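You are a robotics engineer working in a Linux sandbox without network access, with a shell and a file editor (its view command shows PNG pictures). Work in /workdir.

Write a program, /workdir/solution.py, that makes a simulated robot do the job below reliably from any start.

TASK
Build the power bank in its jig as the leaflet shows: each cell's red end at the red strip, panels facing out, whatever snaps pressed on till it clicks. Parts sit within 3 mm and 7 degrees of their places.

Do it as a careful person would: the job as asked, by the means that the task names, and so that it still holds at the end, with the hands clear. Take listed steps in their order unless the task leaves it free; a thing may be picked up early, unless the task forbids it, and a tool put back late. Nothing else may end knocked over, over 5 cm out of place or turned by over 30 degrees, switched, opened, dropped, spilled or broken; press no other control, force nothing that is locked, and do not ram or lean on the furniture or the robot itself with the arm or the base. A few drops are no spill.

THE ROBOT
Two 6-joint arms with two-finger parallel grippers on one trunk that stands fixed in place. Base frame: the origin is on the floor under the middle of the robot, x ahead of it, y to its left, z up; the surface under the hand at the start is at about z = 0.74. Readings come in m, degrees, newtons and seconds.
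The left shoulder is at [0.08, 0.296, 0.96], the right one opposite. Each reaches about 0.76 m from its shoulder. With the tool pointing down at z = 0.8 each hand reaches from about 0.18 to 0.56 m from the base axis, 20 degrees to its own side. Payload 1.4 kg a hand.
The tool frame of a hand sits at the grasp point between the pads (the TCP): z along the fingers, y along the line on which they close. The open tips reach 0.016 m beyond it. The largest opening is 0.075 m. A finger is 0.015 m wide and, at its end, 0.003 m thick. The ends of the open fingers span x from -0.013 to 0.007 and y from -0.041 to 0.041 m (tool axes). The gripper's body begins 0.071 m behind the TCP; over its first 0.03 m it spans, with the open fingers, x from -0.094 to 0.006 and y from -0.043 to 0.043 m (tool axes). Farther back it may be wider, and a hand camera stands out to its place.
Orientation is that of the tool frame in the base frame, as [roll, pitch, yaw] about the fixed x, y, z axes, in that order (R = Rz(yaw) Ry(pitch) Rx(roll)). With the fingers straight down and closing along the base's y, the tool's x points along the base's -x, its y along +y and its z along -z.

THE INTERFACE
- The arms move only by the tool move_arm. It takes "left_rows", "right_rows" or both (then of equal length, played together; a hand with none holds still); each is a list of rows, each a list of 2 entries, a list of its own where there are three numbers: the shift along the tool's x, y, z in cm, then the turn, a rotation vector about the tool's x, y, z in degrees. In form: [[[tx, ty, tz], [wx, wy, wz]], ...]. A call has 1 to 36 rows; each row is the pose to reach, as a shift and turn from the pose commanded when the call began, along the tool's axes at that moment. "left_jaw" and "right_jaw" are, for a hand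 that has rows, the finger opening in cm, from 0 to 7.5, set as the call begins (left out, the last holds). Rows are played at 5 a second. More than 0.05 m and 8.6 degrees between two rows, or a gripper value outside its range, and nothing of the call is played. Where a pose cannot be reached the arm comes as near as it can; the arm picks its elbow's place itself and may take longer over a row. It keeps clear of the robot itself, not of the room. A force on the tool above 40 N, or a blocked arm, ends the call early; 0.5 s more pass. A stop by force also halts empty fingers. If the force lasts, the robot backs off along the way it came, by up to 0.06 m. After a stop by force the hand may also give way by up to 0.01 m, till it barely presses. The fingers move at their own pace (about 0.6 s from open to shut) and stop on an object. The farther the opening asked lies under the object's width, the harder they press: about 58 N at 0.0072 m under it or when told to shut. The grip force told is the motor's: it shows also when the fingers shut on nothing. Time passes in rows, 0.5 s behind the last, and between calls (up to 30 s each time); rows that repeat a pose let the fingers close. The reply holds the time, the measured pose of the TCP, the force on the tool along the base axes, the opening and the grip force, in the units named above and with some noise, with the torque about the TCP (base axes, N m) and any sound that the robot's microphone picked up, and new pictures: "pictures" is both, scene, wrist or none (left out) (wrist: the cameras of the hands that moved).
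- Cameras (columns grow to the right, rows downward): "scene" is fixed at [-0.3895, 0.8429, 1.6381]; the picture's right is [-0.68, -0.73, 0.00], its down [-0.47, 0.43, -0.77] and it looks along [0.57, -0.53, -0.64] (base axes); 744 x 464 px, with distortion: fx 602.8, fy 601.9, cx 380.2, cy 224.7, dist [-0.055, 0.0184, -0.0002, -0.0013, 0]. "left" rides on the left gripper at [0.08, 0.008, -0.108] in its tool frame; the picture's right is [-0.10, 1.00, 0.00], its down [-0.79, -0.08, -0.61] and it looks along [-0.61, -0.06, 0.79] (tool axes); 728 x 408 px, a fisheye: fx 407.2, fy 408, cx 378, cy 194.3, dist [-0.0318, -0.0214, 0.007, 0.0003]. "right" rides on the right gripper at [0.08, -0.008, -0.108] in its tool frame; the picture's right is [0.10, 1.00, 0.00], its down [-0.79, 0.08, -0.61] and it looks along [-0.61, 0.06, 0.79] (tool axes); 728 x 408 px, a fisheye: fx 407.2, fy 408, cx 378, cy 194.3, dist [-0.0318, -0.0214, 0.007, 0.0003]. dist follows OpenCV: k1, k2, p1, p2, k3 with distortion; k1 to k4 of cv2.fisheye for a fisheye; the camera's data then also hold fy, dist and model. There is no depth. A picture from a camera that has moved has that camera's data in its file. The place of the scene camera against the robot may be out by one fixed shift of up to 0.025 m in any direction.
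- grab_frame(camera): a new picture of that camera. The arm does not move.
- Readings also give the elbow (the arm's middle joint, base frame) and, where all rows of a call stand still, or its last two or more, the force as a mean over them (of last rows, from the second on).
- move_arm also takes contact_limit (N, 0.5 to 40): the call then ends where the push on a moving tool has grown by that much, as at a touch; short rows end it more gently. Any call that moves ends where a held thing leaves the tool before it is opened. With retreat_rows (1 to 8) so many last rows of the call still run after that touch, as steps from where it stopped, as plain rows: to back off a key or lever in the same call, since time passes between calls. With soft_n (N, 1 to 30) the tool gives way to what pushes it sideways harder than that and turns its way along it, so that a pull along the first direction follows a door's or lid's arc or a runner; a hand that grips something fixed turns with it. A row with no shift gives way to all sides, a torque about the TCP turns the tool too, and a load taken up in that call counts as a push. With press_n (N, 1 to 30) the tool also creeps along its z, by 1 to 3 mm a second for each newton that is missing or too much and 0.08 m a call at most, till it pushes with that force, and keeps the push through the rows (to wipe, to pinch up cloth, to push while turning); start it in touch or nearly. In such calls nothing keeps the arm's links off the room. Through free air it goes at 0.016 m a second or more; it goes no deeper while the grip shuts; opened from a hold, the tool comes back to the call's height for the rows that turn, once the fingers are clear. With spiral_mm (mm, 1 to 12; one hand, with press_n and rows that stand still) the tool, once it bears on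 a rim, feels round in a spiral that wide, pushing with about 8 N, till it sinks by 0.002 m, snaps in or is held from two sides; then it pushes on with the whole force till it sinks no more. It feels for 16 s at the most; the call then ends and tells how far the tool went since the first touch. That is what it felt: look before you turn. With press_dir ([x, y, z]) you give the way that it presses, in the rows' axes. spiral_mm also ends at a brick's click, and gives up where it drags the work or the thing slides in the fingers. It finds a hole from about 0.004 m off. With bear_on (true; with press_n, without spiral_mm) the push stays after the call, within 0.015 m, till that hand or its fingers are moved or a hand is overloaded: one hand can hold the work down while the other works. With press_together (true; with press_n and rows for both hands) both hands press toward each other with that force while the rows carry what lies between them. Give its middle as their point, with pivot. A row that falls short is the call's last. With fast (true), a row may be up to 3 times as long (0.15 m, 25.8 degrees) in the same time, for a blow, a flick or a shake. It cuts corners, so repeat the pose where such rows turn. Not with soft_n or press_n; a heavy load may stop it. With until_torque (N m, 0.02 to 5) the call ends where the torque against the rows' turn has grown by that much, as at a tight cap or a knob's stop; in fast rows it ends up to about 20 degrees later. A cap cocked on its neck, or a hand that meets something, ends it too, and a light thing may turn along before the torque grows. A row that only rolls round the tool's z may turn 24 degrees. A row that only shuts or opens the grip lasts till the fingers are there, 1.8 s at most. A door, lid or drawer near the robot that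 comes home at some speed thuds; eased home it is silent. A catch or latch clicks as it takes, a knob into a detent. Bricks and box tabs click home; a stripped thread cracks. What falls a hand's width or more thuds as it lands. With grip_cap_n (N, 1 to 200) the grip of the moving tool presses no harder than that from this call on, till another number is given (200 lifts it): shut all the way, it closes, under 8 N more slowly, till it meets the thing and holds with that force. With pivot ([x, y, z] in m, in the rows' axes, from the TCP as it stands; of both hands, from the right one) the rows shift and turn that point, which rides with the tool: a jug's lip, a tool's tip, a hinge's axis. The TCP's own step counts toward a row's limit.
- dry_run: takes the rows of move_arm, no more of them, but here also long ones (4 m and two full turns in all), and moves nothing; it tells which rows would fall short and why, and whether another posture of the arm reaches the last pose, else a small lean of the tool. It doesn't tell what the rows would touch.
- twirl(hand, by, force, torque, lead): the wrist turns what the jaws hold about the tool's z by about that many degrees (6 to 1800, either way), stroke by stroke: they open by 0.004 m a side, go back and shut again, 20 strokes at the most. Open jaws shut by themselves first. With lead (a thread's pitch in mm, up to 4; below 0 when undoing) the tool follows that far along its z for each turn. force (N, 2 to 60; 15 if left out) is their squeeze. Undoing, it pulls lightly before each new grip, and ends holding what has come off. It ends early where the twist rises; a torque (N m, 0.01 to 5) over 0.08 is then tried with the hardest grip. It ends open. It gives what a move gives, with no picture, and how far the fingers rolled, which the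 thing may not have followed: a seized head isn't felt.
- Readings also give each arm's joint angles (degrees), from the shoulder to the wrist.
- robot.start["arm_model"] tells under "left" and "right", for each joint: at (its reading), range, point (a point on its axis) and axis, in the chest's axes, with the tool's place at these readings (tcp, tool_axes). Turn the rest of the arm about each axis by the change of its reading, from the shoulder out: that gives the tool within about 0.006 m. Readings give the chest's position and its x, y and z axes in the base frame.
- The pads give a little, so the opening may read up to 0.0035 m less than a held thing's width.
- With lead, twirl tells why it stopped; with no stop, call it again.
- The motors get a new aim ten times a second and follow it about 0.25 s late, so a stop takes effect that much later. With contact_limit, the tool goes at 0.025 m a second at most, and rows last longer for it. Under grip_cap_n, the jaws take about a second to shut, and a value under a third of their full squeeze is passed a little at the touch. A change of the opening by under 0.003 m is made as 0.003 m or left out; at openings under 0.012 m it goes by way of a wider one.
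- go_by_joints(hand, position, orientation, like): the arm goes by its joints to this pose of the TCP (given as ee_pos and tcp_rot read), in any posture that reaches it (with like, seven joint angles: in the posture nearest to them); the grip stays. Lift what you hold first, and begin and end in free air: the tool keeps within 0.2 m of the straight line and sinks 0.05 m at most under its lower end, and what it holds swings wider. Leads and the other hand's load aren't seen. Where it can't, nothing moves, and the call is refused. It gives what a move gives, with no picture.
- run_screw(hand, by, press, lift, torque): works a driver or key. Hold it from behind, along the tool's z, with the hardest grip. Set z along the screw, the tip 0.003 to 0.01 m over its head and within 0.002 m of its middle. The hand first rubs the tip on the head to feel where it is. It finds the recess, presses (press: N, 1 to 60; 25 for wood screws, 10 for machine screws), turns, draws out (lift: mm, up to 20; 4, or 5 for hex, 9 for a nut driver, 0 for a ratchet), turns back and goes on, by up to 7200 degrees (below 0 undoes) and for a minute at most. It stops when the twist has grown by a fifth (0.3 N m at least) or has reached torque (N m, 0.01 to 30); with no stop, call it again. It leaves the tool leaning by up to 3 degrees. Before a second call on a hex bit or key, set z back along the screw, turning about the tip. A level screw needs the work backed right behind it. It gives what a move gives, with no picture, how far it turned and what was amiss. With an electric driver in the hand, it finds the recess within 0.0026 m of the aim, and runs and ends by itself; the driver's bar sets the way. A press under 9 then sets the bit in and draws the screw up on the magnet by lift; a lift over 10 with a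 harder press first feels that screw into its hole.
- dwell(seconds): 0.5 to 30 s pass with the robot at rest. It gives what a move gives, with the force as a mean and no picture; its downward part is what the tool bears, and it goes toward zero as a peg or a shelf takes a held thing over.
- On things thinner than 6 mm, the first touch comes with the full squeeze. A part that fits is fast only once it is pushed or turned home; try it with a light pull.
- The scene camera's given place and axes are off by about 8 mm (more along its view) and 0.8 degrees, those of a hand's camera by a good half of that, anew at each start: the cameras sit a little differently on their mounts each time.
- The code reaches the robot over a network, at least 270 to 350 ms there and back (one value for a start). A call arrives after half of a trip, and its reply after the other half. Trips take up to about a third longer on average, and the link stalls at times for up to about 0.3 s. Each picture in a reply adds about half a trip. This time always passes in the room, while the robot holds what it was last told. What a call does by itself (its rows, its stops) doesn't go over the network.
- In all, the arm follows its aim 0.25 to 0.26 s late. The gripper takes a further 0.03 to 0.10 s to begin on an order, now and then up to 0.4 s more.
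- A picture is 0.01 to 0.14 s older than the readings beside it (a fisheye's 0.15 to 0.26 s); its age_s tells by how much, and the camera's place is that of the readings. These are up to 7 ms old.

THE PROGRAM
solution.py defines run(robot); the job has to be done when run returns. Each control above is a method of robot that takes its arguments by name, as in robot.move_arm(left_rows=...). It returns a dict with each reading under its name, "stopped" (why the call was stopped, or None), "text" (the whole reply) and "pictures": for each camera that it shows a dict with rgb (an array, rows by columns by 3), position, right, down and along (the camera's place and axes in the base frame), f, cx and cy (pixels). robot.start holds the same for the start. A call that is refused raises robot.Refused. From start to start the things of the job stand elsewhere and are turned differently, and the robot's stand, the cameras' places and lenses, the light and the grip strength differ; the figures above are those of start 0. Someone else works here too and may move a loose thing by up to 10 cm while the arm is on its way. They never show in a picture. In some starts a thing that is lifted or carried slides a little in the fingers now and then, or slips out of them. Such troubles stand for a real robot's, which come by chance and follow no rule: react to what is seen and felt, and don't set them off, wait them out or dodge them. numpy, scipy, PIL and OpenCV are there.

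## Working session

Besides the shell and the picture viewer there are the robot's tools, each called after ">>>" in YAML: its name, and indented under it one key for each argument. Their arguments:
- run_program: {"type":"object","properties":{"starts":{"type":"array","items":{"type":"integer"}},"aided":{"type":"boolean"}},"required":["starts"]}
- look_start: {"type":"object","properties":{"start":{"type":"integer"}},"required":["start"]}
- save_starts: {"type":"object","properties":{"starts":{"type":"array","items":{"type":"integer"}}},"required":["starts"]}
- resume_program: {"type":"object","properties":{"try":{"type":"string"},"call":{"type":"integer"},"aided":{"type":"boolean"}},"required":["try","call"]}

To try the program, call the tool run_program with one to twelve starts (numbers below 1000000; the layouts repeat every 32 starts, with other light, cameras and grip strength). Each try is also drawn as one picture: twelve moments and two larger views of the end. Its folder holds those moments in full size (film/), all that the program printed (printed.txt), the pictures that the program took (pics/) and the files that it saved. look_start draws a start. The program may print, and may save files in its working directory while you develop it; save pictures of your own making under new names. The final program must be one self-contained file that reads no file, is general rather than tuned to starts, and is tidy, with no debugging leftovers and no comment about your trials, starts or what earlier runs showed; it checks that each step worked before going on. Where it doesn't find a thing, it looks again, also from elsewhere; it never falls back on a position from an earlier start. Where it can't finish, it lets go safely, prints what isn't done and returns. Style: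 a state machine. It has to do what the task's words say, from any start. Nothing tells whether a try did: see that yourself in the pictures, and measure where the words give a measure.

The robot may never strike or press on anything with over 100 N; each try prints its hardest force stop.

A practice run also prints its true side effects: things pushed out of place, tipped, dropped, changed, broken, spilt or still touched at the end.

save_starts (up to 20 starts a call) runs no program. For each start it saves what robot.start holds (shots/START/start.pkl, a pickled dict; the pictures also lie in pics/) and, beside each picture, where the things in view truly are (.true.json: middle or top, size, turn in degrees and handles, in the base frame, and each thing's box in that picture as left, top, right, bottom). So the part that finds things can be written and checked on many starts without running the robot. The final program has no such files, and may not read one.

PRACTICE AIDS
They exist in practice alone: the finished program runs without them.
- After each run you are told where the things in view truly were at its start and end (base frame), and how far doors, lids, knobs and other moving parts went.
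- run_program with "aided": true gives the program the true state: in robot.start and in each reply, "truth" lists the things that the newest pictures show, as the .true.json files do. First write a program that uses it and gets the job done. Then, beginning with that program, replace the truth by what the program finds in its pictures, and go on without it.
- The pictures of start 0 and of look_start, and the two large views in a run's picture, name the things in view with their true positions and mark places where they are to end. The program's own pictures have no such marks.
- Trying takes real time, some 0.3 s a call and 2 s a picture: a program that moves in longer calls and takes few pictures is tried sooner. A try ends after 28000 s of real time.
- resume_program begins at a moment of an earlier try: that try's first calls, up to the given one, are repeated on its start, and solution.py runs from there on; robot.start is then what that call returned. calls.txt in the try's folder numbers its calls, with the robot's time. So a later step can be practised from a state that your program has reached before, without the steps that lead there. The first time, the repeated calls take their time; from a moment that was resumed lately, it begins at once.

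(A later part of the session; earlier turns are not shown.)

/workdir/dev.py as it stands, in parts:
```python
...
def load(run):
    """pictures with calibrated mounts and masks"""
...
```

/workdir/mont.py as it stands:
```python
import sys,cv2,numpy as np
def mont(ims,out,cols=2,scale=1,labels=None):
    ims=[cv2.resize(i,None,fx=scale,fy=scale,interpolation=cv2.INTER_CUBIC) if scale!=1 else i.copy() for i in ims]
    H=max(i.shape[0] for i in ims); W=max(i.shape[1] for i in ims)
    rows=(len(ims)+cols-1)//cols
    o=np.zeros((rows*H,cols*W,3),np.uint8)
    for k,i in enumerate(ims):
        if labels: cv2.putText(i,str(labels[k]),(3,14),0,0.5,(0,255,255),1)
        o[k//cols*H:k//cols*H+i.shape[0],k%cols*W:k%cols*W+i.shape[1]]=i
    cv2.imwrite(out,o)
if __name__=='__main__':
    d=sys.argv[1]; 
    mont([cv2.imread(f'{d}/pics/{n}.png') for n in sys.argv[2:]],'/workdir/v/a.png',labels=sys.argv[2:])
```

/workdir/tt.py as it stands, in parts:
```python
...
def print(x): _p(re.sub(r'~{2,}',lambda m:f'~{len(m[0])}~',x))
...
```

```bash
cd /workdir && grep -n '^\[\(39[0-9]\|4[0-6][0-9]\)\]' runs/038_start1007/trace.txt | cut -c1-220 | head -120; cat trel.py; sed -n 1,200p trace.py
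```

```text
368:[390]     fit tray 0.59 n569 d -5.1 -4.0 0.2 0.1 -0.2 0.0
369:[390]   reexamine 0.46 0.56 d -4.3 -4.6 0.7 -0.2 0.2 -0.1 
370:[390] inspect bar right c0.5 final r0 p14 at 13 0 15 open 26.0 true 544 -306 758 y-88 t0 (est 548.2 -307.7 758.4) 1s
371:[393]   settle -0.4 1.1 -0.5 bias -1.2 2.0 -2.6
372:[401]   settle 1.3 -0.7 1.2 bias 0.5 1.7 1.1
373:[402]   grip 0.0 -> 10.7 F 57.4
374:[405]     fit part 0.14 n94 d 0.0 -0.2 -0.0 -0.1 1.2 0.1
375:[405]    gauge d 0.0 -0.1 -0.0 -0.1 0.6 0.1 true 545 -306 801 y-88 t0 (est 547.8 -309.2 800.7)
376:[408]     fit part 0.46 n98 d -1.1 -0.1 0.0 -0.1 -0.5 0.3
377:[408]     fit part 0.49 n102 d -3.0 -0.2 -0.1 -0.1 -1.1 0.4
378:[408]    gauge d 0.0 0.0 -0.0 0.0 0.0 0.0 
379:[408]     fit housing 0.39 n489 d -1.6 0.2 -1.5 0.1 0.4 -0.4
380:[408]   measure True 2.7 -1.2 18.3 -0.6 -0.4 0.7 true 454 60 788 y-89 t1 (est 454.2 57.0 787.2)
381:[411]   settle 0.4 0.5 2.5 bias 0.3 0.7 0.6
382:[412]     fit part 0.43 n95 d -1.6 -0.1 0.7 -0.1 0.6 0.2
383:[412]     fit part 0.45 n100 d -3.6 -0.1 0.6 -0.1 0.1 0.2
384:[412]    gauge d 0.0 0.0 -0.0 -0.0 0.0 0.0 
385:[412]     fit housing 0.39 n425 d -1.9 -0.6 -1.4 0.2 0.4 -0.2
386:[412]   measure True 0.9 0.4 7.5 -0.3 -0.0 0.1 true 456 62 777 y-90 t0 (est 455.2 59.2 776.5)
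387:[414]   hop 0.0 4.0 -> -0.5 3.0 4.8 0.0 ends 5.1 4.6 F [1.5, 1.6, 4.0]
388:[415]   rub -0.5 3.0 0.0 0.0 -> -1.0 2.4 4.8 0.1 ends 5.0 4.5 F [1.6, 1.2, 3.4]
389:[416]   rub 3.5 3.4 0.5 0.0 -> 1.8 2.4 5.1 -0.1 ends 5.5 4.7 F [3.1, 2.7, 1.8]
390:[417]   rub -3.5 2.7 -0.5 -0.0 -> -3.7 2.3 3.6 0.1 ends 3.9 3.4 F [1.0, 0.3, 1.9]
391:[418]   rub 3.5 2.0 0.6 0.1 -> -0.9 2.3 2.5 0.3 ends 3.5 1.5 F [1.7, 1.4, 2.1]
392:[418]   rubbed True
393:[421]    !! stopped in row 9 (right hand): the arm was blocked; the commanded pose is now the measured one
394:[421] ** HALTED stopped in row 9 (right hand): the arm was blocked; the commanded pose is now the measured one
395:[421]   press False right p17
396:[421] ** insert -> bring setbacks 1.0 true 459 67 773 y-89 t2 (est 455.2 59.2 776.5)
397:[425]     fit part 0.44 n95 d -0.5 -0.1 1.3 -0.0 0.3 0.3
398:[425]     fit part 0.46 n101 d -3.3 -0.1 1.4 -0.1 -0.5 0.4
399:[425]    gauge d -0.2 -0.0 0.7 0.0 -0.2 0.1 
400:[425]     fit housing 0.37 n459 d -1.4 -1.2 -1.4 0.2 0.3 -0.3
401:[425]   measure True -0.6 0.7 20.1 -0.1 0.1 0.4 true 456 62 789 y-90 t1 (est 454.9 60.3 789.0)
402:[427]   settle -0.6 -0.2 -1.3 bias 0.1 0.4 -1.3
403:[428]     fit part 0.40 n96 d -0.7 -0.1 0.5 0.0 -1.0 0.3
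404:[428]     fit part 0.45 n100 d -3.9 0.2 3.0 0.1 1.6 -0.0
405:[428]    gauge d 0.0 0.0 -0.0 -0.0 -0.0 -0.0 
406:[428]     fit housing 0.37 n420 d -0.8 -1.4 -1.4 0.1 0.3 -0.3
407:[428]   measure True -0.9 0.8 11.2 -0.0 0.1 0.1 true 456 63 781 y-90 t1 (est 455.0 60.0 780.3)
408:[430]   hop 0.0 4.0 -> -0.2 3.0 4.6 -0.0 ends 4.7 4.5 F [-0.2, 0.4, 3.8]
409:[431]   rub -0.2 3.0 0.0 0.0 -> 0.4 0.6 4.3 0.0 ends 4.0 4.7 F [-2.6, -1.3, 1.0]
410:[432]   rub 3.5 3.4 0.5 0.0 -> 2.3 0.9 3.9 0.3 ends 3.8 3.9 F [-2.8, -2.2, 1.4]
411:[433]   rub -3.5 2.7 -0.5 -0.0 -> -2.3 0.9 4.1 -0.0 ends 3.7 4.5 F [6.0, 3.2, 5.5]
412:[434]   rub 3.5 2.0 0.6 0.2 -> 2.3 0.9 4.1 0.1 ends 4.3 3.8 F [-1.9, -2.0, 2.3]
413:[435]   rub -3.5 1.4 -0.6 0.1 -> -1.6 0.5 4.3 0.0 ends 4.0 4.5 F [-2.9, -3.8, 1.7]
414:[436]   rub 3.5 0.7 0.7 0.3 -> 1.7 -0.5 4.3 0.3 ends 4.4 4.2 F [-4.7, -3.8, -0.5]
415:[437]   rub -3.5 0.1 -0.8 0.2 -> -1.8 0.3 5.2 -0.1 ends 5.2 5.1 F [9.1, 7.9, 1.7]
416:[438]   rub 3.5 -0.6 0.8 0.4 -> 2.3 -0.6 4.6 0.2 ends 4.9 4.4 F [4.0, 3.3, 2.3]
417:[439]   rub -3.5 -1.2 -0.9 0.2 -> -2.4 -0.3 4.5 0.0 ends 4.7 4.3 F [4.0, 4.1, 2.0]
418:[440]   rub 3.5 -1.9 0.9 0.4 -> 1.0 -2.8 4.3 0.3 ends 4.3 4.2 F [3.1, 2.8, 1.1]
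419:[441]   rub -3.5 -2.5 -1.0 0.1 -> -2.9 -1.6 4.8 -0.1 ends 4.8 4.8 F [8.3, 8.3, 1.6]
420:[442]   rub 3.5 -1.9 1.1 0.5 -> 2.2 -2.0 4.6 0.1 ends 4.7 4.6 F [5.8, 5.6, 1.8]
421:[443]   rub -3.5 -1.4 -1.0 0.1 -> -3.2 -1.2 4.4 -0.2 ends 4.4 4.4 F [3.5, 3.9, 2.2]
422:[444]   rub 3.5 -0.8 1.2 0.5 -> 1.5 -2.4 4.2 0.4 ends 4.4 3.9 F [-2.2, -2.2, 1.0]
423:[445]   rub -3.5 -0.3 -1.1 0.0 -> -2.5 -0.7 3.9 -0.1 ends 3.8 4.1 F [-5.5, -4.8, 0.7]
424:[446]   rub 3.5 0.2 1.4 0.6 -> 4.2 -0.7 1.5 -0.1 ends 1.2 1.8 F [-6.7, -7.9, 1.9]
425:[446]   rubbed True
426:[449]    !! stopped in row 9 (right hand): the arm was blocked (hand on something outside); the commanded pose is now the measured one
427:[449] ** HALTED stopped in row 9 (right hand): the arm was blocked (hand on something outside); the commanded pose is now the measured one
428:[449]   press False right p14
429:[449] ** insert -> bring setbacks 2.0 true 456 57 771 y-91 t0 (est 455.0 60.0 780.3)
430:[450]    !! heard: snap
431:[453]     fit part 0.43 n92 d -0.8 -0.1 0.7 -0.0 0.8 0.2
432:[453]     fit part 0.45 n96 d -3.8 0.0 1.9 -0.0 1.7 0.1
433:[453]    gauge d 0.0 0.0 -0.0 -0.0 -0.0 0.0 
434:[453]     fit housing 0.17 n449 d -2.3 -5.3 2.9 -0.1 0.0 0.3
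435:[453]   measure False 4.1 -4.2 8.9 -1.5 -0.8 -0.0 true 451 57 778 y-90 t2 (est 450.1 55.0 777.9)
436:[455]     fit part 0.02 n95 d 0.5 0.1 -0.7 0.0 -1.3 -0.2
437:[455]     fit part 0.12 n94 d -2.4 -0.0 8.9 0.0 5.1 0.3
438:[455]    gauge d 0.0 0.0 -0.0 -0.0 -0.0 -0.0 
439:[455]     fit housing 0.10 n899 d -3.3 5.1 -1.7 0.1 -0.3 0.8
440:[455]   measure False 9.2 -82.9 15.8 -2.3 -2.0 0.1 true 372 54 784 y-90 t3 (est 371.4 49.4 784.7)
441:[457]     fit part 0.02 n95 d 0.5 0.0 -0.3 0.0 -0.9 -0.2
442:[457]     fit part 0.12 n94 d -2.6 0.0 9.0 0.0 5.7 0.2
443:[457]    gauge d -2.5 0.1 8.4 0.0 5.3 0.0 
444:[457]     fit housing 0.10 n900 d 0.3 4.1 0.2 0.1 -0.4 0.3
445:[457]   measure False 46.2 -82.9 25.9 -2.2 3.1 -0.4 true 371 15 785 y-90 t3 (est 371.6 12.3 794.6)
446:[461]   settle 4.5 0.3 -6.0 bias 8.0 2.1 -8.0
447:[462]     fit part 0.46 n81 d -0.3 0.3 -3.8 -0.0 2.1 -0.1
448:[462]     fit part 0.49 n80 d -0.8 0.1 -6.1 0.0 1.4 0.0
449:[462]    gauge d -0.3 0.3 -3.8 -0.0 2.1 -0.3 
450:[462]     fit housing 0.12 n468 d -3.5 -1.6 1.9 -1.0 0.6 -0.4
451:[462]   measure False 0.3 -4.3 11.4 -2.0 1.7 -0.3 true 446 59 777 y-90 t3 (est 449.9 58.8 780.4)
452:[462] ** bring -> bring setbacks 3.0 true 446 59 777 y-90 t3 (est 449.9 58.8 780.4)
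453:[464]     fit part 0.44 n73 d 0.0 0.2 -4.5 -0.1 1.4 0.1
454:[464]     fit part 0.49 n73 d -0.8 0.1 -6.1 0.0 2.1 0.0
455:[464]    gauge d 0.0 0.0 -0.0 -0.0 0.0 0.0 
456:[464]     fit housing 0.11 n430 d -2.4 -1.4 5.0 -0.5 0.1 -0.0
457:[464]   measure False 1.3 -4.7 14.2 -1.1 0.1 0.1 true 446 55 779 y-90 t3 (est 449.5 57.8 783.2)
458:[467]     fit part 0.09 n91 d 1.9 0.0 -1.3 -0.0 0.5 0.5
459:[467]     fit part 0.09 n81 d -0.1 -0.0 3.4 -0.0 10.2 0.1
460:[467]    gauge d 0.0 0.0 -0.0 -0.0 -0.0 -0.0 
461:[467]     fit housing 0.10 n887 d -1.6 6.1 2.0 0.2 -0.1 1.0
462:[467]   measure False 3.4 -79.5 18.6 -1.8 -1.0 0.2 true 375 56 783 y-90 t3 (est 374.8 55.2 787.5)
463:[469]     fit part 0.10 n90 d 1.8 0.1 -1.5 0.0 0.6 0.4
464:[469]     fit part 0.09 n82 d 0.3 -0.0 3.5 -0.0 9.1 0.1
465:[469]    gauge d 1.0 -0.1 1.2 0.0 -0.7 0.2 
466:[469]     fit housing 0.11 n900 d -0.6 3.2 1.4 0.5 -0.8 0.7
467:[469]   measure False 45.5 -81.8 20.1 -1.8 -1.9 0.1 true 371 16 783 y-90 t3 (est 372.6 13.1 788.7)
import sys,pickle,numpy as np
run,name,a,b=sys.argv[1],sys.argv[2],int(sys.argv[3]),int(sys.argv[4])
L=pickle.load(open(f'/workdir/runs/{run}/log.pkl','rb'))
try: off=int(open(f'/workdir/runs/{run}/off.txt').read())
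except Exception: off=0
for n,(c,k,r) in enumerate(L,1+off):
    if a<=n<=b:
        T=r.get('truth') or []
        if n==a and len(sys.argv)>5: print(T)
        print(n,[{k:v for k,v in t.items() if k not in('box','size','name','boxes')} for t in T if any(w in t['name'] for w in name.split(','))])
def _report(job,name,nxt,dt):
    c=job.carry; nx=nxt and nxt.__name__
    if name=='overview': _say('overview',_v(job.scene.housing.place*1e3),'trays',len(job.scene.trays),'missing',[k.name for k in job.kinds.values() if job.scene.missing(k)],f'{dt:.0f}s')
    elif name in('plan','inspect') and nx in('inspect','take'):
        G=job.part.kind.grasps.poses[c.index]
        _say(name.upper() if name=='plan' else name,job.part.kind.name.replace(' ','_'),c.arm.hand,f'c{c.cost:.1f}','final' if c.final else 'DETOUR',f'r{round(np.arcsin(c.pick[2,1])/DEG)} p{round(np.arcsin(-c.pick[2,0])/DEG)}','at',_v(G[:3,3]*1e3,0),'open',_v(c.opening*1e3),_true(job.part) if name=='inspect' else f"t={_Dev.last['t']:.0f}",f'{dt:.0f}s')
    elif (name,nx) in (('check','choose'),('release','choose'),('tap','choose')): _say('END',name,job.kind.name.replace(' ','_'),'done' if job.step.done else 'open',f"t={_Dev.last['t']:.0f}")
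    elif (name,nx) not in (('take','bring'),('take','put_down'),('put_down','plan'),('bring','insert'),('insert','release'),('release','check'),('choose','plan'),('choose','tap'),('choose','finish'),('finish','report'),('report',None)):
        _say('** %s -> %s'%(name,nx),'setbacks',job.step.setbacks,_true(job.part) if job.part else '')
_wrap(Rig,'settle',lambda s,r,arm,T,point,*a,**k:_say('  settle',_v((apply(T,point)-apply(arm.pose,point))*1e3),'bias',_v(arm.bias*1e3)))
_wrap(Rig,'grip',lambda s,r,arm,jaw:_say('  grip',_v(jaw*1e3),'->',_v(arm.opening*1e3),'F',_Dev.last[arm.hand+'_gripper_force']))
_wrap(Rig,'press',lambda s,r,arm,point,n:_say('  press',s.snaps>n,arm.hand,f'p{round(np.arcsin(-arm.pose[2,0])/DEG)}'))
_wrap(Job,'touch_down',lambda j,r,o,*a:_say('  hop',_v(o[:2]*1e3),'->',_v(r*_U[:4]),'ends',_v(j.landing()[1]*1e3),'F',_Dev.last[j.arm.hand+'_contact_force']))
_wrap(Job,'slide',lambda j,r,o,p=(0,0):_say('  rub',_v(o[:2]*1e3),_v(p),'->',_v(r[0]*_U[:4]),'ends',_v(r[1]*1e3),'F',_Dev.last[j.arm.hand+'_contact_force']))
_wrap(Job,'rub_in',lambda j,r:_say('  rubbed',r))
_wrap(Job,'fell_in',lambda j,r,p:r and _say('** FELL IN',_true(p)))
_ex=Scene.examine
def _examine(s,view,part,*a,**k):
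    T=part.pose; r=_ex(s,view,part,*a,**k); j=_Dev.job; by=_sys._getframe(1).f_code.co_name
    if by=='in_seat' or by=='reexamine' and r[0]>.45: _say('  '+by,_v(r,2),'d',_v(to_twist(inv(T)@part.pose)*_U),_true(part) if by=='in_seat' else '')
    return r
Scene.examine=_examine
_fs=fit_shape
def fit_shape(picture,shape,prior,cov,*a,**k):
    f=_fs(picture,shape,prior,cov,*a,**k); j=_Dev.job
    if j and j.carry and _sys._getframe(1).f_code.co_name in('gauge','sight'):
        _say('    fit','housing' if shape is j.scene.housing.shape else 'part' if j.part and shape is j.part.shape else 'tray',f'{f.score:.2f} n{f.count} d',_v(to_twist(inv(prior)@f.T)*_U))
    return f
_wrap(Job,'measure',lambda j,r,view:_say('  measure',r,_v(to_twist(inv(j.frame@j.goal)@j.arm.held)*_U),_true(j.part)))
_g=Job.gauge
def _gauge(j,view):
    g=view.arm.grasp; _g(j,view); _say('   gauge d',_v(to_twist(g@inv(view.arm.grasp))*_U),_true(j.part) if _sys._getframe(1).f_code.co_name=='take' else '')
Job.gauge=_gauge
_hi=Halted.__init__
def _halted(s,*a): _hi(s,*a); _say('** HALTED',str(a[0])[:150])
Halted.__init__=_halted
_ch=Job.choose
def choose(j):
    r=_ch(j)
    return j.finish if _STOP and j.steps.index(j.step)>=_STOP else r
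Job.choose=choose
for _n in 'overview choose plan draw_near search inspect take put_down put_aside bring insert release tap check recover give_up finish report'.split(): _state(_n)
def _setup(job): pass
```

```bash
cd /workdir && cat src/d_models.py; cat show.py off.py
```

```text
# ---------------------------------------------------------------- what the things look like (mm)
# All frames are turned like the housing's: x toward its port end, y toward its red side, z up.

GREY, FLOOR, METAL = (150, 152, 152), (122, 124, 124), (135, 126, 120)
WOOD, DARK_WOOD, PEG = (190, 140, 80), (125, 85, 48), (100, 65, 35)
RED, BLACK, WHITE, ORANGE = (185, 32, 26), (46, 44, 42), (208, 198, 185), (220, 100, 15)
GREEN, DARK_GREEN, YELLOW, BLUE, BRASS = (55, 160, 85), (25, 115, 55), (205, 175, 20), (40, 80, 140), (205, 160, 95)
SCREEN, GLOW, DIGIT, LAMP_RIM = (35, 35, 42), (35, 37, 48), (70, 110, 180), (140, 135, 130)
MIRRORED, MIRRORED_WOOD, HOLE, BORE = (25, 80, 40), (130, 105, 85), (35, 25, 20), (90, 12, 10)
BOTH = (-1, 1)
BAY, PITCH, LID_SEAT = -18.0, 22.17, 41.4
BAYS = [BAY + (i - 2.5) * PITCH for i in range(6)]


def jig_shape():
    boxes = [(-119, 119, -53.9, 53.9, 0, 6, DARK_WOOD)]
    for s in BOTH:
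        for e in BOTH:
            boxes += [(109.7 * e, 119.8 * e, 22.1 * s, 52.1 * s, 6, 13.2, DARK_WOOD),
                      (75.2 * e, 109.7 * e, 41.7 * s, 52.1 * s, 6, 13.2, DARK_WOOD)]
    tabs = [(119 * e, 145 * e, -11, 11, 0, 2, METAL) for e in BOTH]
    return Shape(boxes + tabs, [(2, (134 * e, 0, 4), 4.5, 2, METAL) for e in BOTH])


def housing_shape():
    """Its origin lies on the table under its middle."""
    boxes, pins = [(-108, 108, -40, 40, 6, 9, FLOOR)], []
    boxes += [(BAY + i * PITCH - 1.3, BAY + i * PITCH + 1.3, -32.5, 32.5, 9, 17.6, GREY) for i in range(-3, 4)]
    for s in BOTH:
        boxes += [(BAY - 3 * PITCH, BAY + 3 * PITCH, 22 * s, 31 * s, 9, 9.05, RED if s > 0 else BLACK),
                  (-108, 108, 37.05 * s, 40.05 * s, 6, 19.9, GREY), (63.5, 95.5, 15 * s, 24 * s, 9, 12.95, GREY)]
        pins.append((2, (71, 19.3 * s, 15.1), 1.6, 2.15, GREY))
        for e in BOTH:
            post, stop = BAY + 74 * e, BAY + 72 * e
            pins.append((2, (post, 16 * s, 29.6), 1.8, 1.9, GREY))
            boxes += [(post - 4, post + 4, 10 * s, 22 * s, 9, 27.7, GREY),
                      (stop - 1.35, stop + 1.35, 30.2 * s, 37.05 * s, 9, 17.5, GREY),
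                      (106 * e, 108 * e, 26 * s, 37.05 * s, 9, 19.7, GREY),
                      (98.1 * e, 100.8 * e, 26 * s, 37.05 * s, 9, 19.7, GREY),
                      (100.8 * e, 106 * e, 30.6 * s, 37.05 * s, 9, 19.7, GREY)]
    return Shape(boxes, pins)


def cell_tray_shape():
    """Its origin lies on the table under the red strip's holder."""
    boxes = [(-139.3, 139.3, -161, 28.1, 0, 8, WOOD)]
    for s in BOTH:
        for e in BOTH:
            boxes += [(48.2 * e, 62 * e, y + 2.4 * s, y + 10.3 * s, 8, 14.1, DARK_WOOD) for y in (0, -46)]
            for x in np.arange(-120, 121, 48) + 8.2 * s:
                boxes.append((x - 1.8, x + 1.8, 16.3 * e - 120, 27.7 * e - 120, 8, 11.2, PEG))
    return Shape(boxes)


def part_tray_shape():
    """Its origin lies on the table under the circuit board's holder."""
    boxes = [(-134.6, 144.4, -41, 148.3, 0, 8, WOOD)]
    for s in BOTH:
        boxes += [(5 + 45.2 * s, 5 + 54.9 * s, 61.7, 136.4, 8, 15.7, DARK_WOOD), (-10, 10, 7 * s, 15 * s, 8, 15.7, DARK_WOOD)]
        boxes += [(x + 2.7 * s, x + 10.5 * s, 16.1 * e, 27.9 * e, 8, 14.1, DARK_WOOD) for x in (-115, -65) for e in BOTH]
    return Shape(boxes)


def strip_shape(colour):
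    pads = [(x - BAY - 4.5, x - BAY + 4.5, -1.85, 1.85, -5.2, 6.4, BRASS) for x in BAYS]
    return Shape([(-70, 70, -1.62, 1.62, -8.6, 8.6, colour)] + pads)


def cell_shape():
    return Shape(cylinders=[(1, (0, -4.95, 0), 8.9, 27.55, GREEN), (1, (0, 27.55, 0), 8.9, 4.95, RED),
                            (1, (0, -32.5, 0), 7, 0.05, (170, 130, 90)), (1, (0, 32.5, 0), 4.2, 0.05, (150, 110, 75))])


def gloom_shape():
    """The shadow on the ribs round a cell in its bay."""
    return Shape([(-PITCH / 2 - 1.3, PITCH / 2 + 1.3, -32.5, 32.5, -0.4, -0.35, BLACK)])


def board_shape():
    """The sides of the ports mirror the board."""
    boxes = [(-17, 17, -24, 24, -5, -3.6, DARK_GREEN), (-14.85, -3.2, -13, 13, -3.6, -0.9, BLACK)]
    for s in BOTH:
        boxes += [(2.8, 16.95, 2.25 * s, 16.7 * s, -3.6, 4.65, MIRRORED), (2.8, 17, 2.25 * s, 16.7 * s, 4.65, 4.7, METAL),
                  (16.95, 17, 2.25 * s, 16.7 * s, -3.6, 4.65, MIRRORED_WOOD), (17, 17.05, 3.4 * s, 15.6 * s, -2, 3.2, HOLE)]
    return Shape(boxes, [(2, (-8.85, 19.5 * s, -3.6), 2.46, 0.05, (150, 110, 75)) for s in BOTH], step=1.5)


def display_shape():
    eights = [(2, (1.95 * e, 3.67 * s, z), radius, 0.02, colour) for s in BOTH for e in BOTH
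              for z, radius, colour in ((7.0, 2.88, DIGIT), (7.04, 1.08, GLOW))]
    return Shape([(-7, 7, -13.5, 13.5, -6.9, 6.9, WHITE), (-5.67, 5.67, -12.14, 12.14, 6.9, 6.93, SCREEN),
                  (-5, 5, -7, 7, 6.93, 6.96, GLOW)], eights, step=1)


def lamp_panel_shape():
    lamps = [(0, (-out, y, 0), radius, 0.05, colour) for y in (-15.2, 0, 15.2)
             for out, radius, colour in ((1.8, 6.4, LAMP_RIM), (1.85, 3.1, YELLOW))]
    return Shape([(-1.8, 1.8, -30.2, 30.2, -12.4, 12.4, WHITE)], lamps, step=1.5)


def port_panel_shape():
    ports = [(1.8, 1.85, 3.4 * s, 15.6 * s, -6.6, -0.8, BLACK) for s in BOTH]
    return Shape([(-1.8, 1.8, -30.2, 30.2, -12.4, 12.4, ORANGE)] + ports, step=1.5)


def bar_shape():
    return Shape([(-80, 80, -6, 6, -2.5, 2.5, YELLOW)], [(2, (74.1 * s, 0, 2.5), 2.47, 0.05, (85, 70, 25)) for s in BOTH])


def lid_shape(z=0.0, beneath=()):
    boxes = [(-108, 108, -39.8, 39.8, -6.5, -3.5, BLUE), (-47.5, 47.5, -6.6, 6.6, 12.7, 21.4, BLACK),
             (62, 80, -16, 16, -3.5, -3.45, BLACK)]
    for s in BOTH:
        boxes += [(37.3 * s, 47.7 * s, -5.5, 5.5, -3.5, 12.7, BLUE), (-108, 108, 26 * s, 39.8 * s, -21.5, -6.5, BLUE)]
    return Shape([(*box[:4], box[4] + z, box[5] + z, box[6]) for box in boxes] + list(beneath),
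                 [(2, (-78.2, 0, z - 0.8), 2.45, 2.7, WHITE)])


def closed_shape():
    """The housing with its panels and its lid on."""
    return lid_shape(LID_SEAT, [(-108, 108, -40, 40, 6, 9, GREY), (-108, 108, 26, 40, 9, 19.9, GREY),
                                (-108, 108, -40, -26, 9, 19.9, GREY), (-105.2, 0, -30, 30, 9, 33.2, WHITE),
                                (0, 105.2, -30, 30, 9, 33.2, ORANGE)])


def button_shape():
    return Shape(cylinders=[(2, (0, 0, 0), 7.35, 5.25, RED), (2, (0, 0, -5.25), 3.0, 0.03, BORE)], step=1)
import sys,cv2,numpy as np,glob,pickle,os
from mont import mont
def picfiles(run):
    """call number -> file"""
    L=pickle.load(open(f'/workdir/runs/{run}/log.pkl','rb')); F=sorted(f for f in glob.glob(f'/workdir/runs/{run}/pics/*.png') if not os.path.basename(f).startswith('000'))
    off=0
    try: off=int(open(f'/workdir/runs/{run}/off.txt').read())
    except Exception: pass
    C=[n+1+off for n,(_,_,r) in enumerate(L) for c in r['pictures']]
    return dict(zip(C,F[-len(C):])),len(C),len(F)
if __name__=='__main__':
    ims=[]; crop=(100,660,40,408); s=1.0; cols=3
    for a in sys.argv[1:]:
        if a.startswith('crop='): crop=eval(a[5:]); continue
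        if a.startswith('s='): s=float(a[2:]); continue
        if a.startswith('cols='): cols=int(a[5:]); continue
        run,calls=a.split(':'); P,n,m=picfiles(run)
        if n!=m: print('mismatch',n,m)
        for c in calls.split(','):
            k=min(P,key=lambda k:abs(k-int(c))); im=cv2.imread(P[k])[::-1,::-1][crop[2]:crop[3],crop[0]:crop[1]]
            im=cv2.resize(im,None,fx=s,fy=s,interpolation=cv2.INTER_CUBIC); cv2.putText(im,f'{run[4:]}:{k}',(4,14),0,.5,(255,255,255),1); ims.append(im)
    while len(ims)%cols and len(ims)>cols: ims.append(ims[0]*0)
    cv2.imwrite('/workdir/v/a.png',np.vstack([np.hstack(ims[i:i+cols]) for i in range(0,len(ims),cols)]))
# offline access to a run's states and pictures
import sys,glob,pickle,json,os,time
from show import picfiles
_src=''.join(open(f).read() for f in sorted(glob.glob('/workdir/src/*.py')))
open('/tmp/_all.py','w').write(_src); exec(compile(_src,'/tmp/_all.py','exec'),globals())
_t=open('/workdir/tail.py').read(); exec(_t[:_t.index('#TRACE')],globals())
from dev import overlay
from functools import lru_cache
@lru_cache(8)
def log(run): 
    L=pickle.load(open(f'/workdir/runs/{run}/log.pkl','rb'))
    try: off=int(open(f'/workdir/runs/{run}/off.txt').read())
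    except Exception: off=0
    return {n+1+off:l for n,l in enumerate(L)},picfiles(run)[0]
def state(run,call,name=''):
    F=[f for f in sorted(glob.glob(f'/workdir/runs/{run}/st/*{name}.pkl'),key=lambda f:(os.path.basename(f)[:4],os.path.getmtime(f))) if int(os.path.basename(f)[:4])<=call]
    return _load(F[-1])
def view_of(job,run,call):
    L,P=log(run); r=L[call][2]; (h,p),=r['pictures'].items()
    for a in job.rig.arms: a.read(r)
    arm=[a for a in job.rig.arms if a.hand==h][0]
    _Dev.truth=r.get('truth') or []
    return View(arm,{**p,'rgb':cv2.imread(P[call])[...,::-1]}).mask_fingers()
def draw(view,items,s=3,crop=True,gain=1.3,pad=25):
    return overlay(view,[visible_edges(view,sh,T,view.up,ot).pixels for sh,T,ot in items],s,crop,gain,pad=pad)
def save(ims,path='/workdir/v/a.png',cols=3):
    H=max(i.shape[0] for i in ims); rows=[np.hstack([np.pad(i,((0,H-i.shape[0]),(0,4),(0,0))) for i in ims[k:k+cols]]) for k in range(0,len(ims),cols)]
    W=max(r.shape[1] for r in rows); cv2.imwrite(path,np.vstack([np.pad(r,((0,4),(0,W-r.shape[1]),(0,0))) for r in rows]))
_load=_load; V=_v; U=_U; true=_true; Dev=_Dev
```

```bash
cd /workdir && python3 trel.py 038_start1007 housing,bar,jig 405 456 | cut -c1-420 | grep -v '\[\]' ; python3 show.py s=0.9 cols=3 038_start1007:412,425,428,453,455,462; python3 - <<'E'
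import pickle
L=pickle.load(open('/workdir/runs/038_start1007/log.pkl','rb'))
for n in list(range(418,424))+list(range(446,453)):
    c,k,r=L[n-1]
    print(n,c,len(k.get('right_rows',[])),r['right_ee_pos'],r['right_tcp_rot'],r['right_contact_force'],r['right_width'],r.get('heard'),r['stopped'])
E
```

```text
405 [{'centre': [0.545, -0.306, 0.801], 'yaw': -88.0, 'tilt': 0, 'foot_top_z': [0.798, 0.803]}, {'centre': [0.592, -0.304, 0.758], 'yaw': -88.0, 'tilt': 0, 'foot_top_z': [0.756, 0.761]}]
406 [{'centre': [0.455, 0.061, 0.789], 'yaw': -89.0, 'tilt': 1, 'foot_top_z': [0.786, 0.792]}, {'centre': [0.592, -0.304, 0.758], 'yaw': -88.0, 'tilt': 0, 'foot_top_z': [0.756, 0.761]}]
407 [{'centre': [0.454, 0.06, 0.788], 'yaw': -89.0, 'tilt': 1, 'foot_top_z': [0.784, 0.791]}, {'centre': [0.592, -0.304, 0.758], 'yaw': -88.0, 'tilt': 0, 'foot_top_z': [0.756, 0.761]}]
408 [{'centre': [0.454, 0.06, 0.788], 'yaw': -89.0, 'tilt': 1, 'foot_top_z': [0.784, 0.791]}, {'centre': [0.592, -0.304, 0.758], 'yaw': -88.0, 'tilt': 0, 'foot_top_z': [0.756, 0.761]}]
409 [{'centre': [0.457, 0.063, 0.785], 'yaw': -90.0, 'tilt': 0, 'foot_top_z': [0.782, 0.788]}, {'centre': [0.592, -0.304, 0.758], 'yaw': -88.0, 'tilt': 0, 'foot_top_z': [0.756, 0.761]}]
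410 [{'centre': [0.455, 0.062, 0.775], 'yaw': -90.0, 'tilt': 1, 'foot_top_z': [0.772, 0.778]}, {'centre': [0.592, -0.304, 0.758], 'yaw': -88.0, 'tilt': 0, 'foot_top_z': [0.756, 0.761]}]
411 [{'centre': [0.456, 0.062, 0.777], 'yaw': -90.0, 'tilt': 0, 'foot_top_z': [0.774, 0.78]}, {'centre': [0.592, -0.304, 0.758], 'yaw': -88.0, 'tilt': 0, 'foot_top_z': [0.756, 0.761]}]
412 [{'centre': [0.456, 0.062, 0.777], 'yaw': -90.0, 'tilt': 0, 'foot_top_z': [0.774, 0.78]}, {'centre': [0.592, -0.304, 0.758], 'yaw': -88.0, 'tilt': 0, 'foot_top_z': [0.756, 0.761]}]
413 [{'centre': [0.461, 0.067, 0.776], 'yaw': -90.0, 'tilt': 1, 'foot_top_z': [0.772, 0.779]}, {'centre': [0.592, -0.304, 0.758], 'yaw': -88.0, 'tilt': 0, 'foot_top_z': [0.756, 0.761]}]
414 [{'centre': [0.458, 0.064, 0.775], 'yaw': -90.0, 'tilt': 1, 'foot_top_z': [0.772, 0.779]}, {'centre': [0.592, -0.304, 0.758], 'yaw': -88.0, 'tilt': 0, 'foot_top_z': [0.756, 0.761]}]
415 [{'centre': [0.458, 0.064, 0.775], 'yaw': -90.0, 'tilt': 1, 'foot_top_z': [0.772, 0.779]}, {'centre': [0.592, -0.304, 0.758], 'yaw': -88.0, 'tilt': 0, 'foot_top_z': [0.756, 0.761]}]
416 [{'centre': [0.457, 0.063, 0.775], 'yaw': -90.0, 'tilt': 1, 'foot_top_z': [0.772, 0.779]}, {'centre': [0.592, -0.304, 0.758], 'yaw': -88.0, 'tilt': 0, 'foot_top_z': [0.756, 0.761]}]
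417 [{'centre': [0.458, 0.066, 0.774], 'yaw': -90.0, 'tilt': 2, 'foot_top_z': [0.769, 0.779]}, {'centre': [0.592, -0.304, 0.758], 'yaw': -88.0, 'tilt': 0, 'foot_top_z': [0.756, 0.761]}]
418 [{'centre': [0.457, 0.065, 0.773], 'yaw': -89.0, 'tilt': 2, 'foot_top_z': [0.768, 0.779]}, {'centre': [0.592, -0.304, 0.758], 'yaw': -88.0, 'tilt': 0, 'foot_top_z': [0.756, 0.761]}]
419 [{'centre': [0.457, 0.065, 0.773], 'yaw': -89.0, 'tilt': 2, 'foot_top_z': [0.768, 0.779]}, {'centre': [0.592, -0.304, 0.758], 'yaw': -88.0, 'tilt': 0, 'foot_top_z': [0.756, 0.761]}]
420 [{'centre': [0.458, 0.066, 0.773], 'yaw': -90.0, 'tilt': 2, 'foot_top_z': [0.768, 0.779]}, {'centre': [0.592, -0.304, 0.758], 'yaw': -88.0, 'tilt': 0, 'foot_top_z': [0.756, 0.761]}]
421 [{'centre': [0.459, 0.067, 0.773], 'yaw': -89.0, 'tilt': 2, 'foot_top_z': [0.768, 0.779]}, {'centre': [0.592, -0.304, 0.758], 'yaw': -88.0, 'tilt': 0, 'foot_top_z': [0.756, 0.761]}]
422 [{'centre': [0.454, 0.063, 0.797], 'yaw': -89.0, 'tilt': 2, 'foot_top_z': [0.793, 0.801]}, {'centre': [0.592, -0.304, 0.758], 'yaw': -88.0, 'tilt': 0, 'foot_top_z': [0.756, 0.761]}]
423 [{'centre': [0.456, 0.065, 0.803], 'yaw': -89.0, 'tilt': 2, 'foot_top_z': [0.798, 0.808]}, {'centre': [0.592, -0.304, 0.758], 'yaw': -88.0, 'tilt': 0, 'foot_top_z': [0.756, 0.761]}]
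424 [{'centre': [0.456, 0.062, 0.789], 'yaw': -90.0, 'tilt': 1, 'foot_top_z': [0.786, 0.793]}, {'centre': [0.592, -0.304, 0.758], 'yaw': -88.0, 'tilt': 0, 'foot_top_z': [0.756, 0.761]}]
425 [{'centre': [0.456, 0.062, 0.789], 'yaw': -90.0, 'tilt': 1, 'foot_top_z': [0.786, 0.793]}, {'centre': [0.592, -0.304, 0.758], 'yaw': -88.0, 'tilt': 0, 'foot_top_z': [0.756, 0.761]}]
426 [{'centre': [0.455, 0.062, 0.78], 'yaw': -90.0, 'tilt': 1, 'foot_top_z': [0.776, 0.784]}, {'centre': [0.592, -0.304, 0.758], 'yaw': -88.0, 'tilt': 0, 'foot_top_z': [0.756, 0.761]}]
427 [{'centre': [0.456, 0.063, 0.781], 'yaw': -90.0, 'tilt': 1, 'foot_top_z': [0.777, 0.784]}, {'centre': [0.592, -0.304, 0.758], 'yaw': -88.0, 'tilt': 0, 'foot_top_z': [0.756, 0.761]}]
428 [{'centre': [0.456, 0.063, 0.781], 'yaw': -90.0, 'tilt': 1, 'foot_top_z': [0.777, 0.784]}, {'centre': [0.592, -0.304, 0.758], 'yaw': -88.0, 'tilt': 0, 'foot_top_z': [0.756, 0.761]}]
429 [{'centre': [0.459, 0.065, 0.777], 'yaw': -90.0, 'tilt': 1, 'foot_top_z': [0.774, 0.78]}, {'centre': [0.592, -0.304, 0.758], 'yaw': -88.0, 'tilt': 0, 'foot_top_z': [0.756, 0.761]}]
430 [{'centre': [0.457, 0.063, 0.775], 'yaw': -90.0, 'tilt': 1, 'foot_top_z': [0.772, 0.778]}, {'centre': [0.592, -0.304, 0.758], 'yaw': -88.0, 'tilt': 0, 'foot_top_z': [0.756, 0.761]}]
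431 [{'centre': [0.456, 0.062, 0.774], 'yaw': -90.0, 'tilt': 0, 'foot_top_z': [0.772, 0.777]}, {'centre': [0.592, -0.304, 0.758], 'yaw': -88.0, 'tilt': 0, 'foot_top_z': [0.756, 0.761]}]
432 [{'centre': [0.455, 0.061, 0.774], 'yaw': -90.0, 'tilt': 0, 'foot_top_z': [0.772, 0.777]}, {'centre': [0.592, -0.304, 0.758], 'yaw': -88.0, 'tilt': 0, 'foot_top_z': [0.756, 0.761]}]
433 [{'centre': [0.456, 0.063, 0.774], 'yaw': -90.0, 'tilt': 1, 'foot_top_z': [0.772, 0.777]}, {'centre': [0.592, -0.304, 0.758], 'yaw': -88.0, 'tilt': 0, 'foot_top_z': [0.756, 0.761]}]
434 [{'centre': [0.455, 0.061, 0.774], 'yaw': -90.0, 'tilt': 0, 'foot_top_z': [0.772, 0.777]}, {'centre': [0.592, -0.304, 0.758], 'yaw': -88.0, 'tilt': 0, 'foot_top_z': [0.756, 0.761]}]
435 [{'centre': [0.456, 0.063, 0.774], 'yaw': -90.0, 'tilt': 0, 'foot_top_z': [0.772, 0.777]}, {'centre': [0.592, -0.304, 0.758], 'yaw': -88.0, 'tilt': 0, 'foot_top_z': [0.756, 0.761]}]
436 [{'centre': [0.455, 0.061, 0.774], 'yaw': -90.0, 'tilt': 0, 'foot_top_z': [0.772, 0.777]}, {'centre': [0.592, -0.304, 0.758], 'yaw': -88.0, 'tilt': 0, 'foot_top_z': [0.756, 0.761]}]
437 [{'centre': [0.456, 0.063, 0.774], 'yaw': -90.0, 'tilt': 0, 'foot_top_z': [0.772, 0.777]}, {'centre': [0.592, -0.304, 0.758], 'yaw': -88.0, 'tilt': 0, 'foot_top_z': [0.756, 0.761]}]
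438 [{'centre': [0.454, 0.06, 0.774], 'yaw': -90.0, 'tilt': 0, 'foot_top_z': [0.772, 0.777]}, {'centre': [0.592, -0.304, 0.758], 'yaw': -88.0, 'tilt': 0, 'foot_top_z': [0.756, 0.761]}]
439 [{'centre': [0.456, 0.064, 0.774], 'yaw': -90.0, 'tilt': 0, 'foot_top_z': [0.772, 0.777]}, {'centre': [0.592, -0.304, 0.758], 'yaw': -88.0, 'tilt': 0, 'foot_top_z': [0.756, 0.761]}]
440 [{'centre': [0.453, 0.061, 0.774], 'yaw': -90.0, 'tilt': 0, 'foot_top_z': [0.772, 0.777]}, {'centre': [0.592, -0.304, 0.758], 'yaw': -88.0, 'tilt': 0, 'foot_top_z': [0.756, 0.761]}]
441 [{'centre': [0.454, 0.064, 0.774], 'yaw': -90.0, 'tilt': 0, 'foot_top_z': [0.772, 0.777]}, {'centre': [0.592, -0.304, 0.758], 'yaw': -88.0, 'tilt': 0, 'foot_top_z': [0.756, 0.761]}]
442 [{'centre': [0.453, 0.06, 0.774], 'yaw': -90.0, 'tilt': 0, 'foot_top_z': [0.772, 0.777]}, {'centre': [0.592, -0.304, 0.758], 'yaw': -88.0, 'tilt': 0, 'foot_top_z': [0.756, 0.761]}]
443 [{'centre': [0.455, 0.064, 0.774], 'yaw': -91.0, 'tilt': 0, 'foot_top_z': [0.772, 0.777]}, {'centre': [0.592, -0.304, 0.758], 'yaw': -88.0, 'tilt': 0, 'foot_top_z': [0.756, 0.761]}]
444 [{'centre': [0.454, 0.06, 0.774], 'yaw': -90.0, 'tilt': 0, 'foot_top_z': [0.771, 0.777]}, {'centre': [0.592, -0.304, 0.758], 'yaw': -88.0, 'tilt': 0, 'foot_top_z': [0.756, 0.761]}]
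445 [{'centre': [0.455, 0.064, 0.774], 'yaw': -90.0, 'tilt': 0, 'foot_top_z': [0.772, 0.777]}, {'centre': [0.592, -0.304, 0.758], 'yaw': -88.0, 'tilt': 0, 'foot_top_z': [0.756, 0.761]}]
446 [{'centre': [0.455, 0.058, 0.772], 'yaw': -90.0, 'tilt': 0, 'foot_top_z': [0.769, 0.775]}, {'centre': [0.592, -0.304, 0.758], 'yaw': -88.0, 'tilt': 0, 'foot_top_z': [0.756, 0.761]}]
447 [{'centre': [0.455, 0.057, 0.772], 'yaw': -90.0, 'tilt': 0, 'foot_top_z': [0.769, 0.774]}, {'centre': [0.592, -0.304, 0.758], 'yaw': -88.0, 'tilt': 0, 'foot_top_z': [0.756, 0.761]}]
448 [{'centre': [0.455, 0.057, 0.772], 'yaw': -91.0, 'tilt': 0, 'foot_top_z': [0.769, 0.774]}, {'centre': [0.592, -0.304, 0.758], 'yaw': -88.0, 'tilt': 0, 'foot_top_z': [0.756, 0.761]}]
449 [{'centre': [0.456, 0.057, 0.771], 'yaw': -91.0, 'tilt': 0, 'foot_top_z': [0.768, 0.773]}, {'centre': [0.592, -0.304, 0.758], 'yaw': -88.0, 'tilt': 0, 'foot_top_z': [0.756, 0.761]}]
450 [{'centre': [0.447, 0.05, 0.78], 'yaw': -90.0, 'tilt': 4, 'foot_top_z': [0.775, 0.785]}, {'centre': [0.592, -0.304, 0.758], 'yaw': -88.0, 'tilt': 0, 'foot_top_z': [0.756, 0.761]}]
451 [{'centre': [0.447, 0.05, 0.781], 'yaw': -90.0, 'tilt': 4, 'foot_top_z': [0.776, 0.786]}, {'centre': [0.592, -0.304, 0.758], 'yaw': -88.0, 'tilt': 0, 'foot_top_z': [0.756, 0.761]}]
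452 [{'centre': [0.451, 0.057, 0.778], 'yaw': -90.0, 'tilt': 2, 'foot_top_z': [0.775, 0.78]}, {'centre': [0.592, -0.304, 0.758], 'yaw': -88.0, 'tilt': 0, 'foot_top_z': [0.756, 0.761]}]
453 [{'centre': [0.451, 0.057, 0.778], 'yaw': -90.0, 'tilt': 2, 'foot_top_z': [0.775, 0.78]}, {'centre': [0.592, -0.304, 0.758], 'yaw': -88.0, 'tilt': 0, 'foot_top_z': [0.756, 0.761]}]
454 [{'centre': [0.372, 0.054, 0.784], 'yaw': -90.0, 'tilt': 3, 'foot_top_z': [0.779, 0.788]}, {'centre': [0.592, -0.304, 0.758], 'yaw': -88.0, 'tilt': 0, 'foot_top_z': [0.756, 0.761]}]
455 [{'centre': [0.372, 0.054, 0.784], 'yaw': -90.0, 'tilt': 3, 'foot_top_z': [0.779, 0.788]}, {'centre': [0.592, -0.304, 0.758], 'yaw': -88.0, 'tilt': 0, 'foot_top_z': [0.756, 0.761]}]
456 [{'centre': [0.371, 0.015, 0.785], 'yaw': -90.0, 'tilt': 3, 'foot_top_z': [0.78, 0.79]}, {'centre': [0.592, -0.304, 0.758], 'yaw': -88.0, 'tilt': 0, 'foot_top_z': [0.756, 0.761]}]
418 move_arm 6 [0.4545, 0.0674, 0.794] [-174.5, 14.7, -86.0] [1.7, 1.4, 2.1] 0.0107 None None
419 move_arm 12 [0.4532, 0.0691, 0.7936] [-175.1, 15.4, -85.9] [-4.1, -4.7, 1.8] 0.0107 None None
420 move_arm 13 [0.4536, 0.0689, 0.7931] [-175.4, 15.9, -86.0] [-1.9, -2.0, 2.9] 0.0107 None None
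421 move_arm 14 [0.4546, 0.07, 0.7931] [-175.7, 17.1, -86.0] [-1.6, -1.6, -0.6] 0.0107 None stopped in row 9 (right hand): the arm was blocked; the commanded pose is now the measured one
422 move_arm 5 [0.4503, 0.066, 0.8168] [-177.3, 16.0, -86.4] [-1.2, -2.2, -1.2] 0.0107 None None
423 go_by_joints 0 [0.4527, 0.0678, 0.8243] [-176.3, 16.6, -86.0] [4.6, 3.9, -1.1] 0.0107 None None
446 move_arm 6 [0.4508, 0.0614, 0.7918] [-175.2, 13.9, -86.8] [-6.7, -7.9, 1.9] 0.0107 None None
447 move_arm 12 [0.4511, 0.0612, 0.7922] [-175.2, 14.1, -86.9] [-1.0, -0.7, 0.8] 0.0107 None None
448 move_arm 12 [0.4508, 0.0606, 0.7915] [-175.5, 14.5, -87.1] [-4.2, -3.7, 2.4] 0.0107 None None
449 move_arm 14 [0.452, 0.061, 0.7909] [-175.7, 15.0, -87.1] [-2.4, -2.5, 0.6] 0.0107 None stopped in row 9 (right hand): the arm was blocked (hand on something outside); the commanded pose is now the measured one
450 move_arm 5 [0.4435, 0.054, 0.8001] [-178.5, 13.0, -87.6] [-9.4, -9.6, -2.9] 0.0107 snap None
451 go_by_joints 0 [0.4447, 0.0525, 0.8028] [-178.3, 12.9, -87.6] [-3.0, -2.9, -4.7] 0.0107 None None
452 move_arm 4 [0.4476, 0.0614, 0.799] [-176.4, 13.4, -87.0] [5.2, 5.1, -0.1] 0.0107 None None
```

View /workdir/v/a.png

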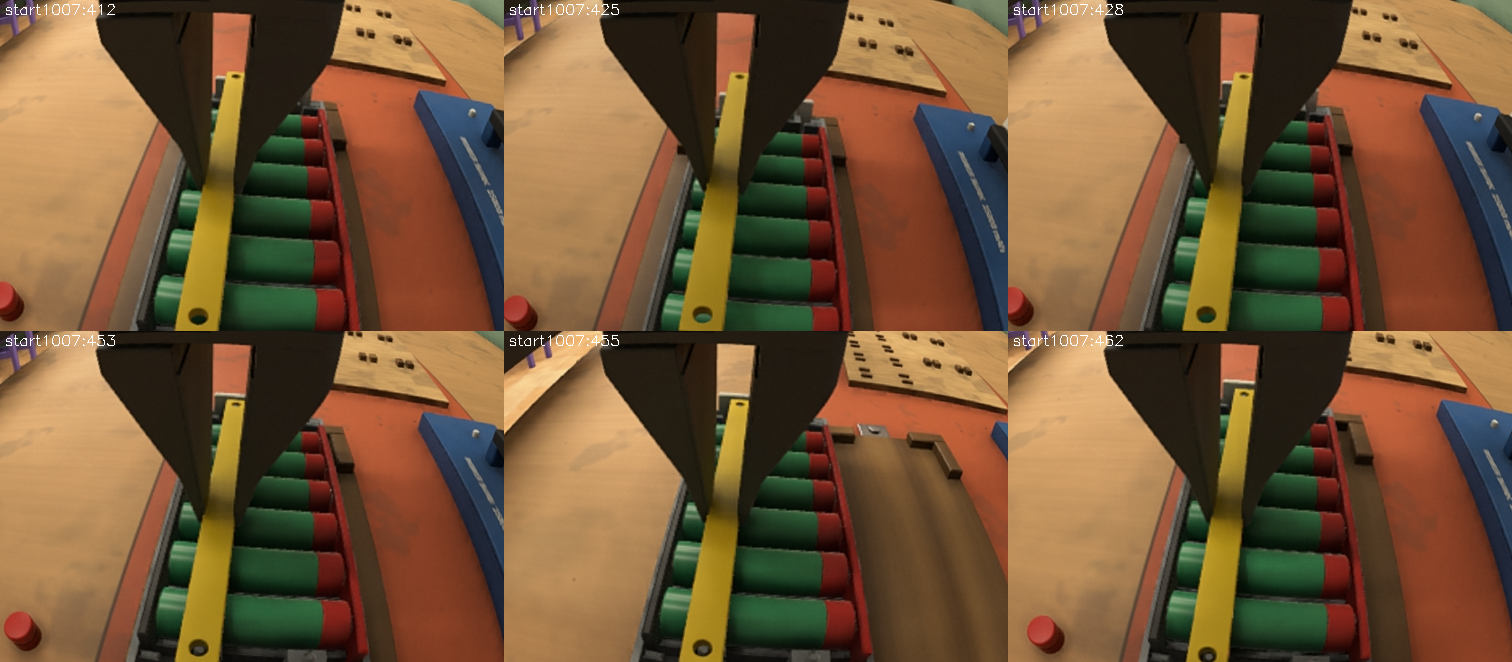

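```bash
cd /workdir && python3 tt.py 038_start135 | cut -c1-300 | tail -60
```

```text
== 038_start135
[24] overview 518.7 139.8 740.0 trays 2 missing [] 32s
[26]red_str l c3.0 r25 p-6: 1.2,-3.7,11.3/12.2 ~5~-2.4,-1.9,5.2/5.2 IN ~2~see0.68[-0.8 0.1 2.7] done t=143
[61]black_s l c1.4 r15 p-7: -0.4,3.6,10.4/10.6 ~5~-1.3,-0.0,1.9/3.9 IN see0.67[-0.1 -0.5 -0.3] done t=200
[88]cell l c1.0 r1 p24: 0.9,1.5,7.8 ~1.9,0.6,5.5/5.5 IN open t=238
[109]cell l c1.0 r-1 p13: 0.4,0.7,8.0 ~0.4,-1.0,4.8/4.8 IN open t=276
[131]cell l c1.4 r1 p21: 0.1,-0.6,7.7 ~-0.1,-1.4,4.1/4.1 IN open t=317
[154]cell l c3.8 D r0 p0: [169]cell l c0.8 r0 p6: -1.2,0.6,7.5 ~-0.6,-0.8,3.9/3.9 IN open t=389
[189]cell l c3.8 D r0 p0: [206]cell l c0.8 r0 p6: 0.8,0.4,9.1 ~0.2,-0.9,4.6/4.6 IN open t=467
[224]cell l c3.8 D r-1 p11: [239]cell l c0.8 r0 p6: 0.3,1.0,9.5 ~-0.5,-0.8,5.2/5.2 IN open t=538
s SNAP cell s SNAP cell s SNAP cell s SNAP cell s SNAP cell s SNAP cell [304]circuit r c3.1 r0 p35: 0.9,1.0,4.4/4.6 ~0.7,-0.7,0.6/0.2 IN see0.50[0.0 0.2 0.1] done t=670
[331]display l c0.7 r0 p15: -0.5,0.4,1.5 s SNAP done t=720
[352]lamp_pa l c0.6 r-10 p14: 0.5,1.0,9.0/9.3 ~2~-0.2,-0.2,0.8/0.0 IN see0.79[1.3 -1.4 1.6] done t=764
[379]port_pa r c1.5 r0 p28: -0.5,2.5,10.6/11.5 ~20~1.4,2.7,10.4/10.6 OUT | -1.2,1.4,10.4/10.8 ~20~-0.1,3.0,9.5/9.9 OUT | -1.5,0.8,9.9/10.6 ~20~2.3,3.6,9.6/9.8 OUT [469] ** insert -> put_aside setbacks 3.0 true 538 36 772 y-90 t0 
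[469] ** put_aside -> bring setbacks 3.0 true 538 36 772 y-90 t0 
-0.4,1.3,9.7/10.4 ~20~0.5,1.7,9.7/9.8 OUT | -0.6,1.6,9.8/10.3 ~20~0.4,2.5,10.1/10.1 OUT | -2.0,1.2,9.4/10.0 ~20~-0.8,4.0,9.7/9.9 OUT [551] ** insert -> put_aside setbacks 6.0 true 538 39 772 y-90 t1 
[551] ** put_aside -> bring setbacks 6.0 true 538 39 772 y-90 t1 
-0.4,1.4,9.5/10.0 ~20~-0.6,3.2,9.2/9.5 OUT | -1.4,1.4,9.4/9.8 ~20~-0.7,4.4,8.6/9.1 OUT | -0.4,0.1,9.1/9.6 ~20~-1.4,3.5,9.0/9.6 OUT [633] ** insert -> put_aside setbacks 9.0 true 539 39 772 y-90 t2 
[633] ** put_aside -> bring setbacks 9.0 true 539 39 772 y-90 t2 
-2.0,1.1,9.3/10.0 ~20~1.1,4.1,8.7/9.3 OUT | -1.5,1.8,8.8/9.4 ~20~-1.2,2.2,9.3/9.6 OUT [689] ** insert -> give_up setbacks 11.0 true 537 39 772 y-90 t2 
[694] ** give_up -> finish setbacks 11.0 true 369 28 752 y-90 t0 
```

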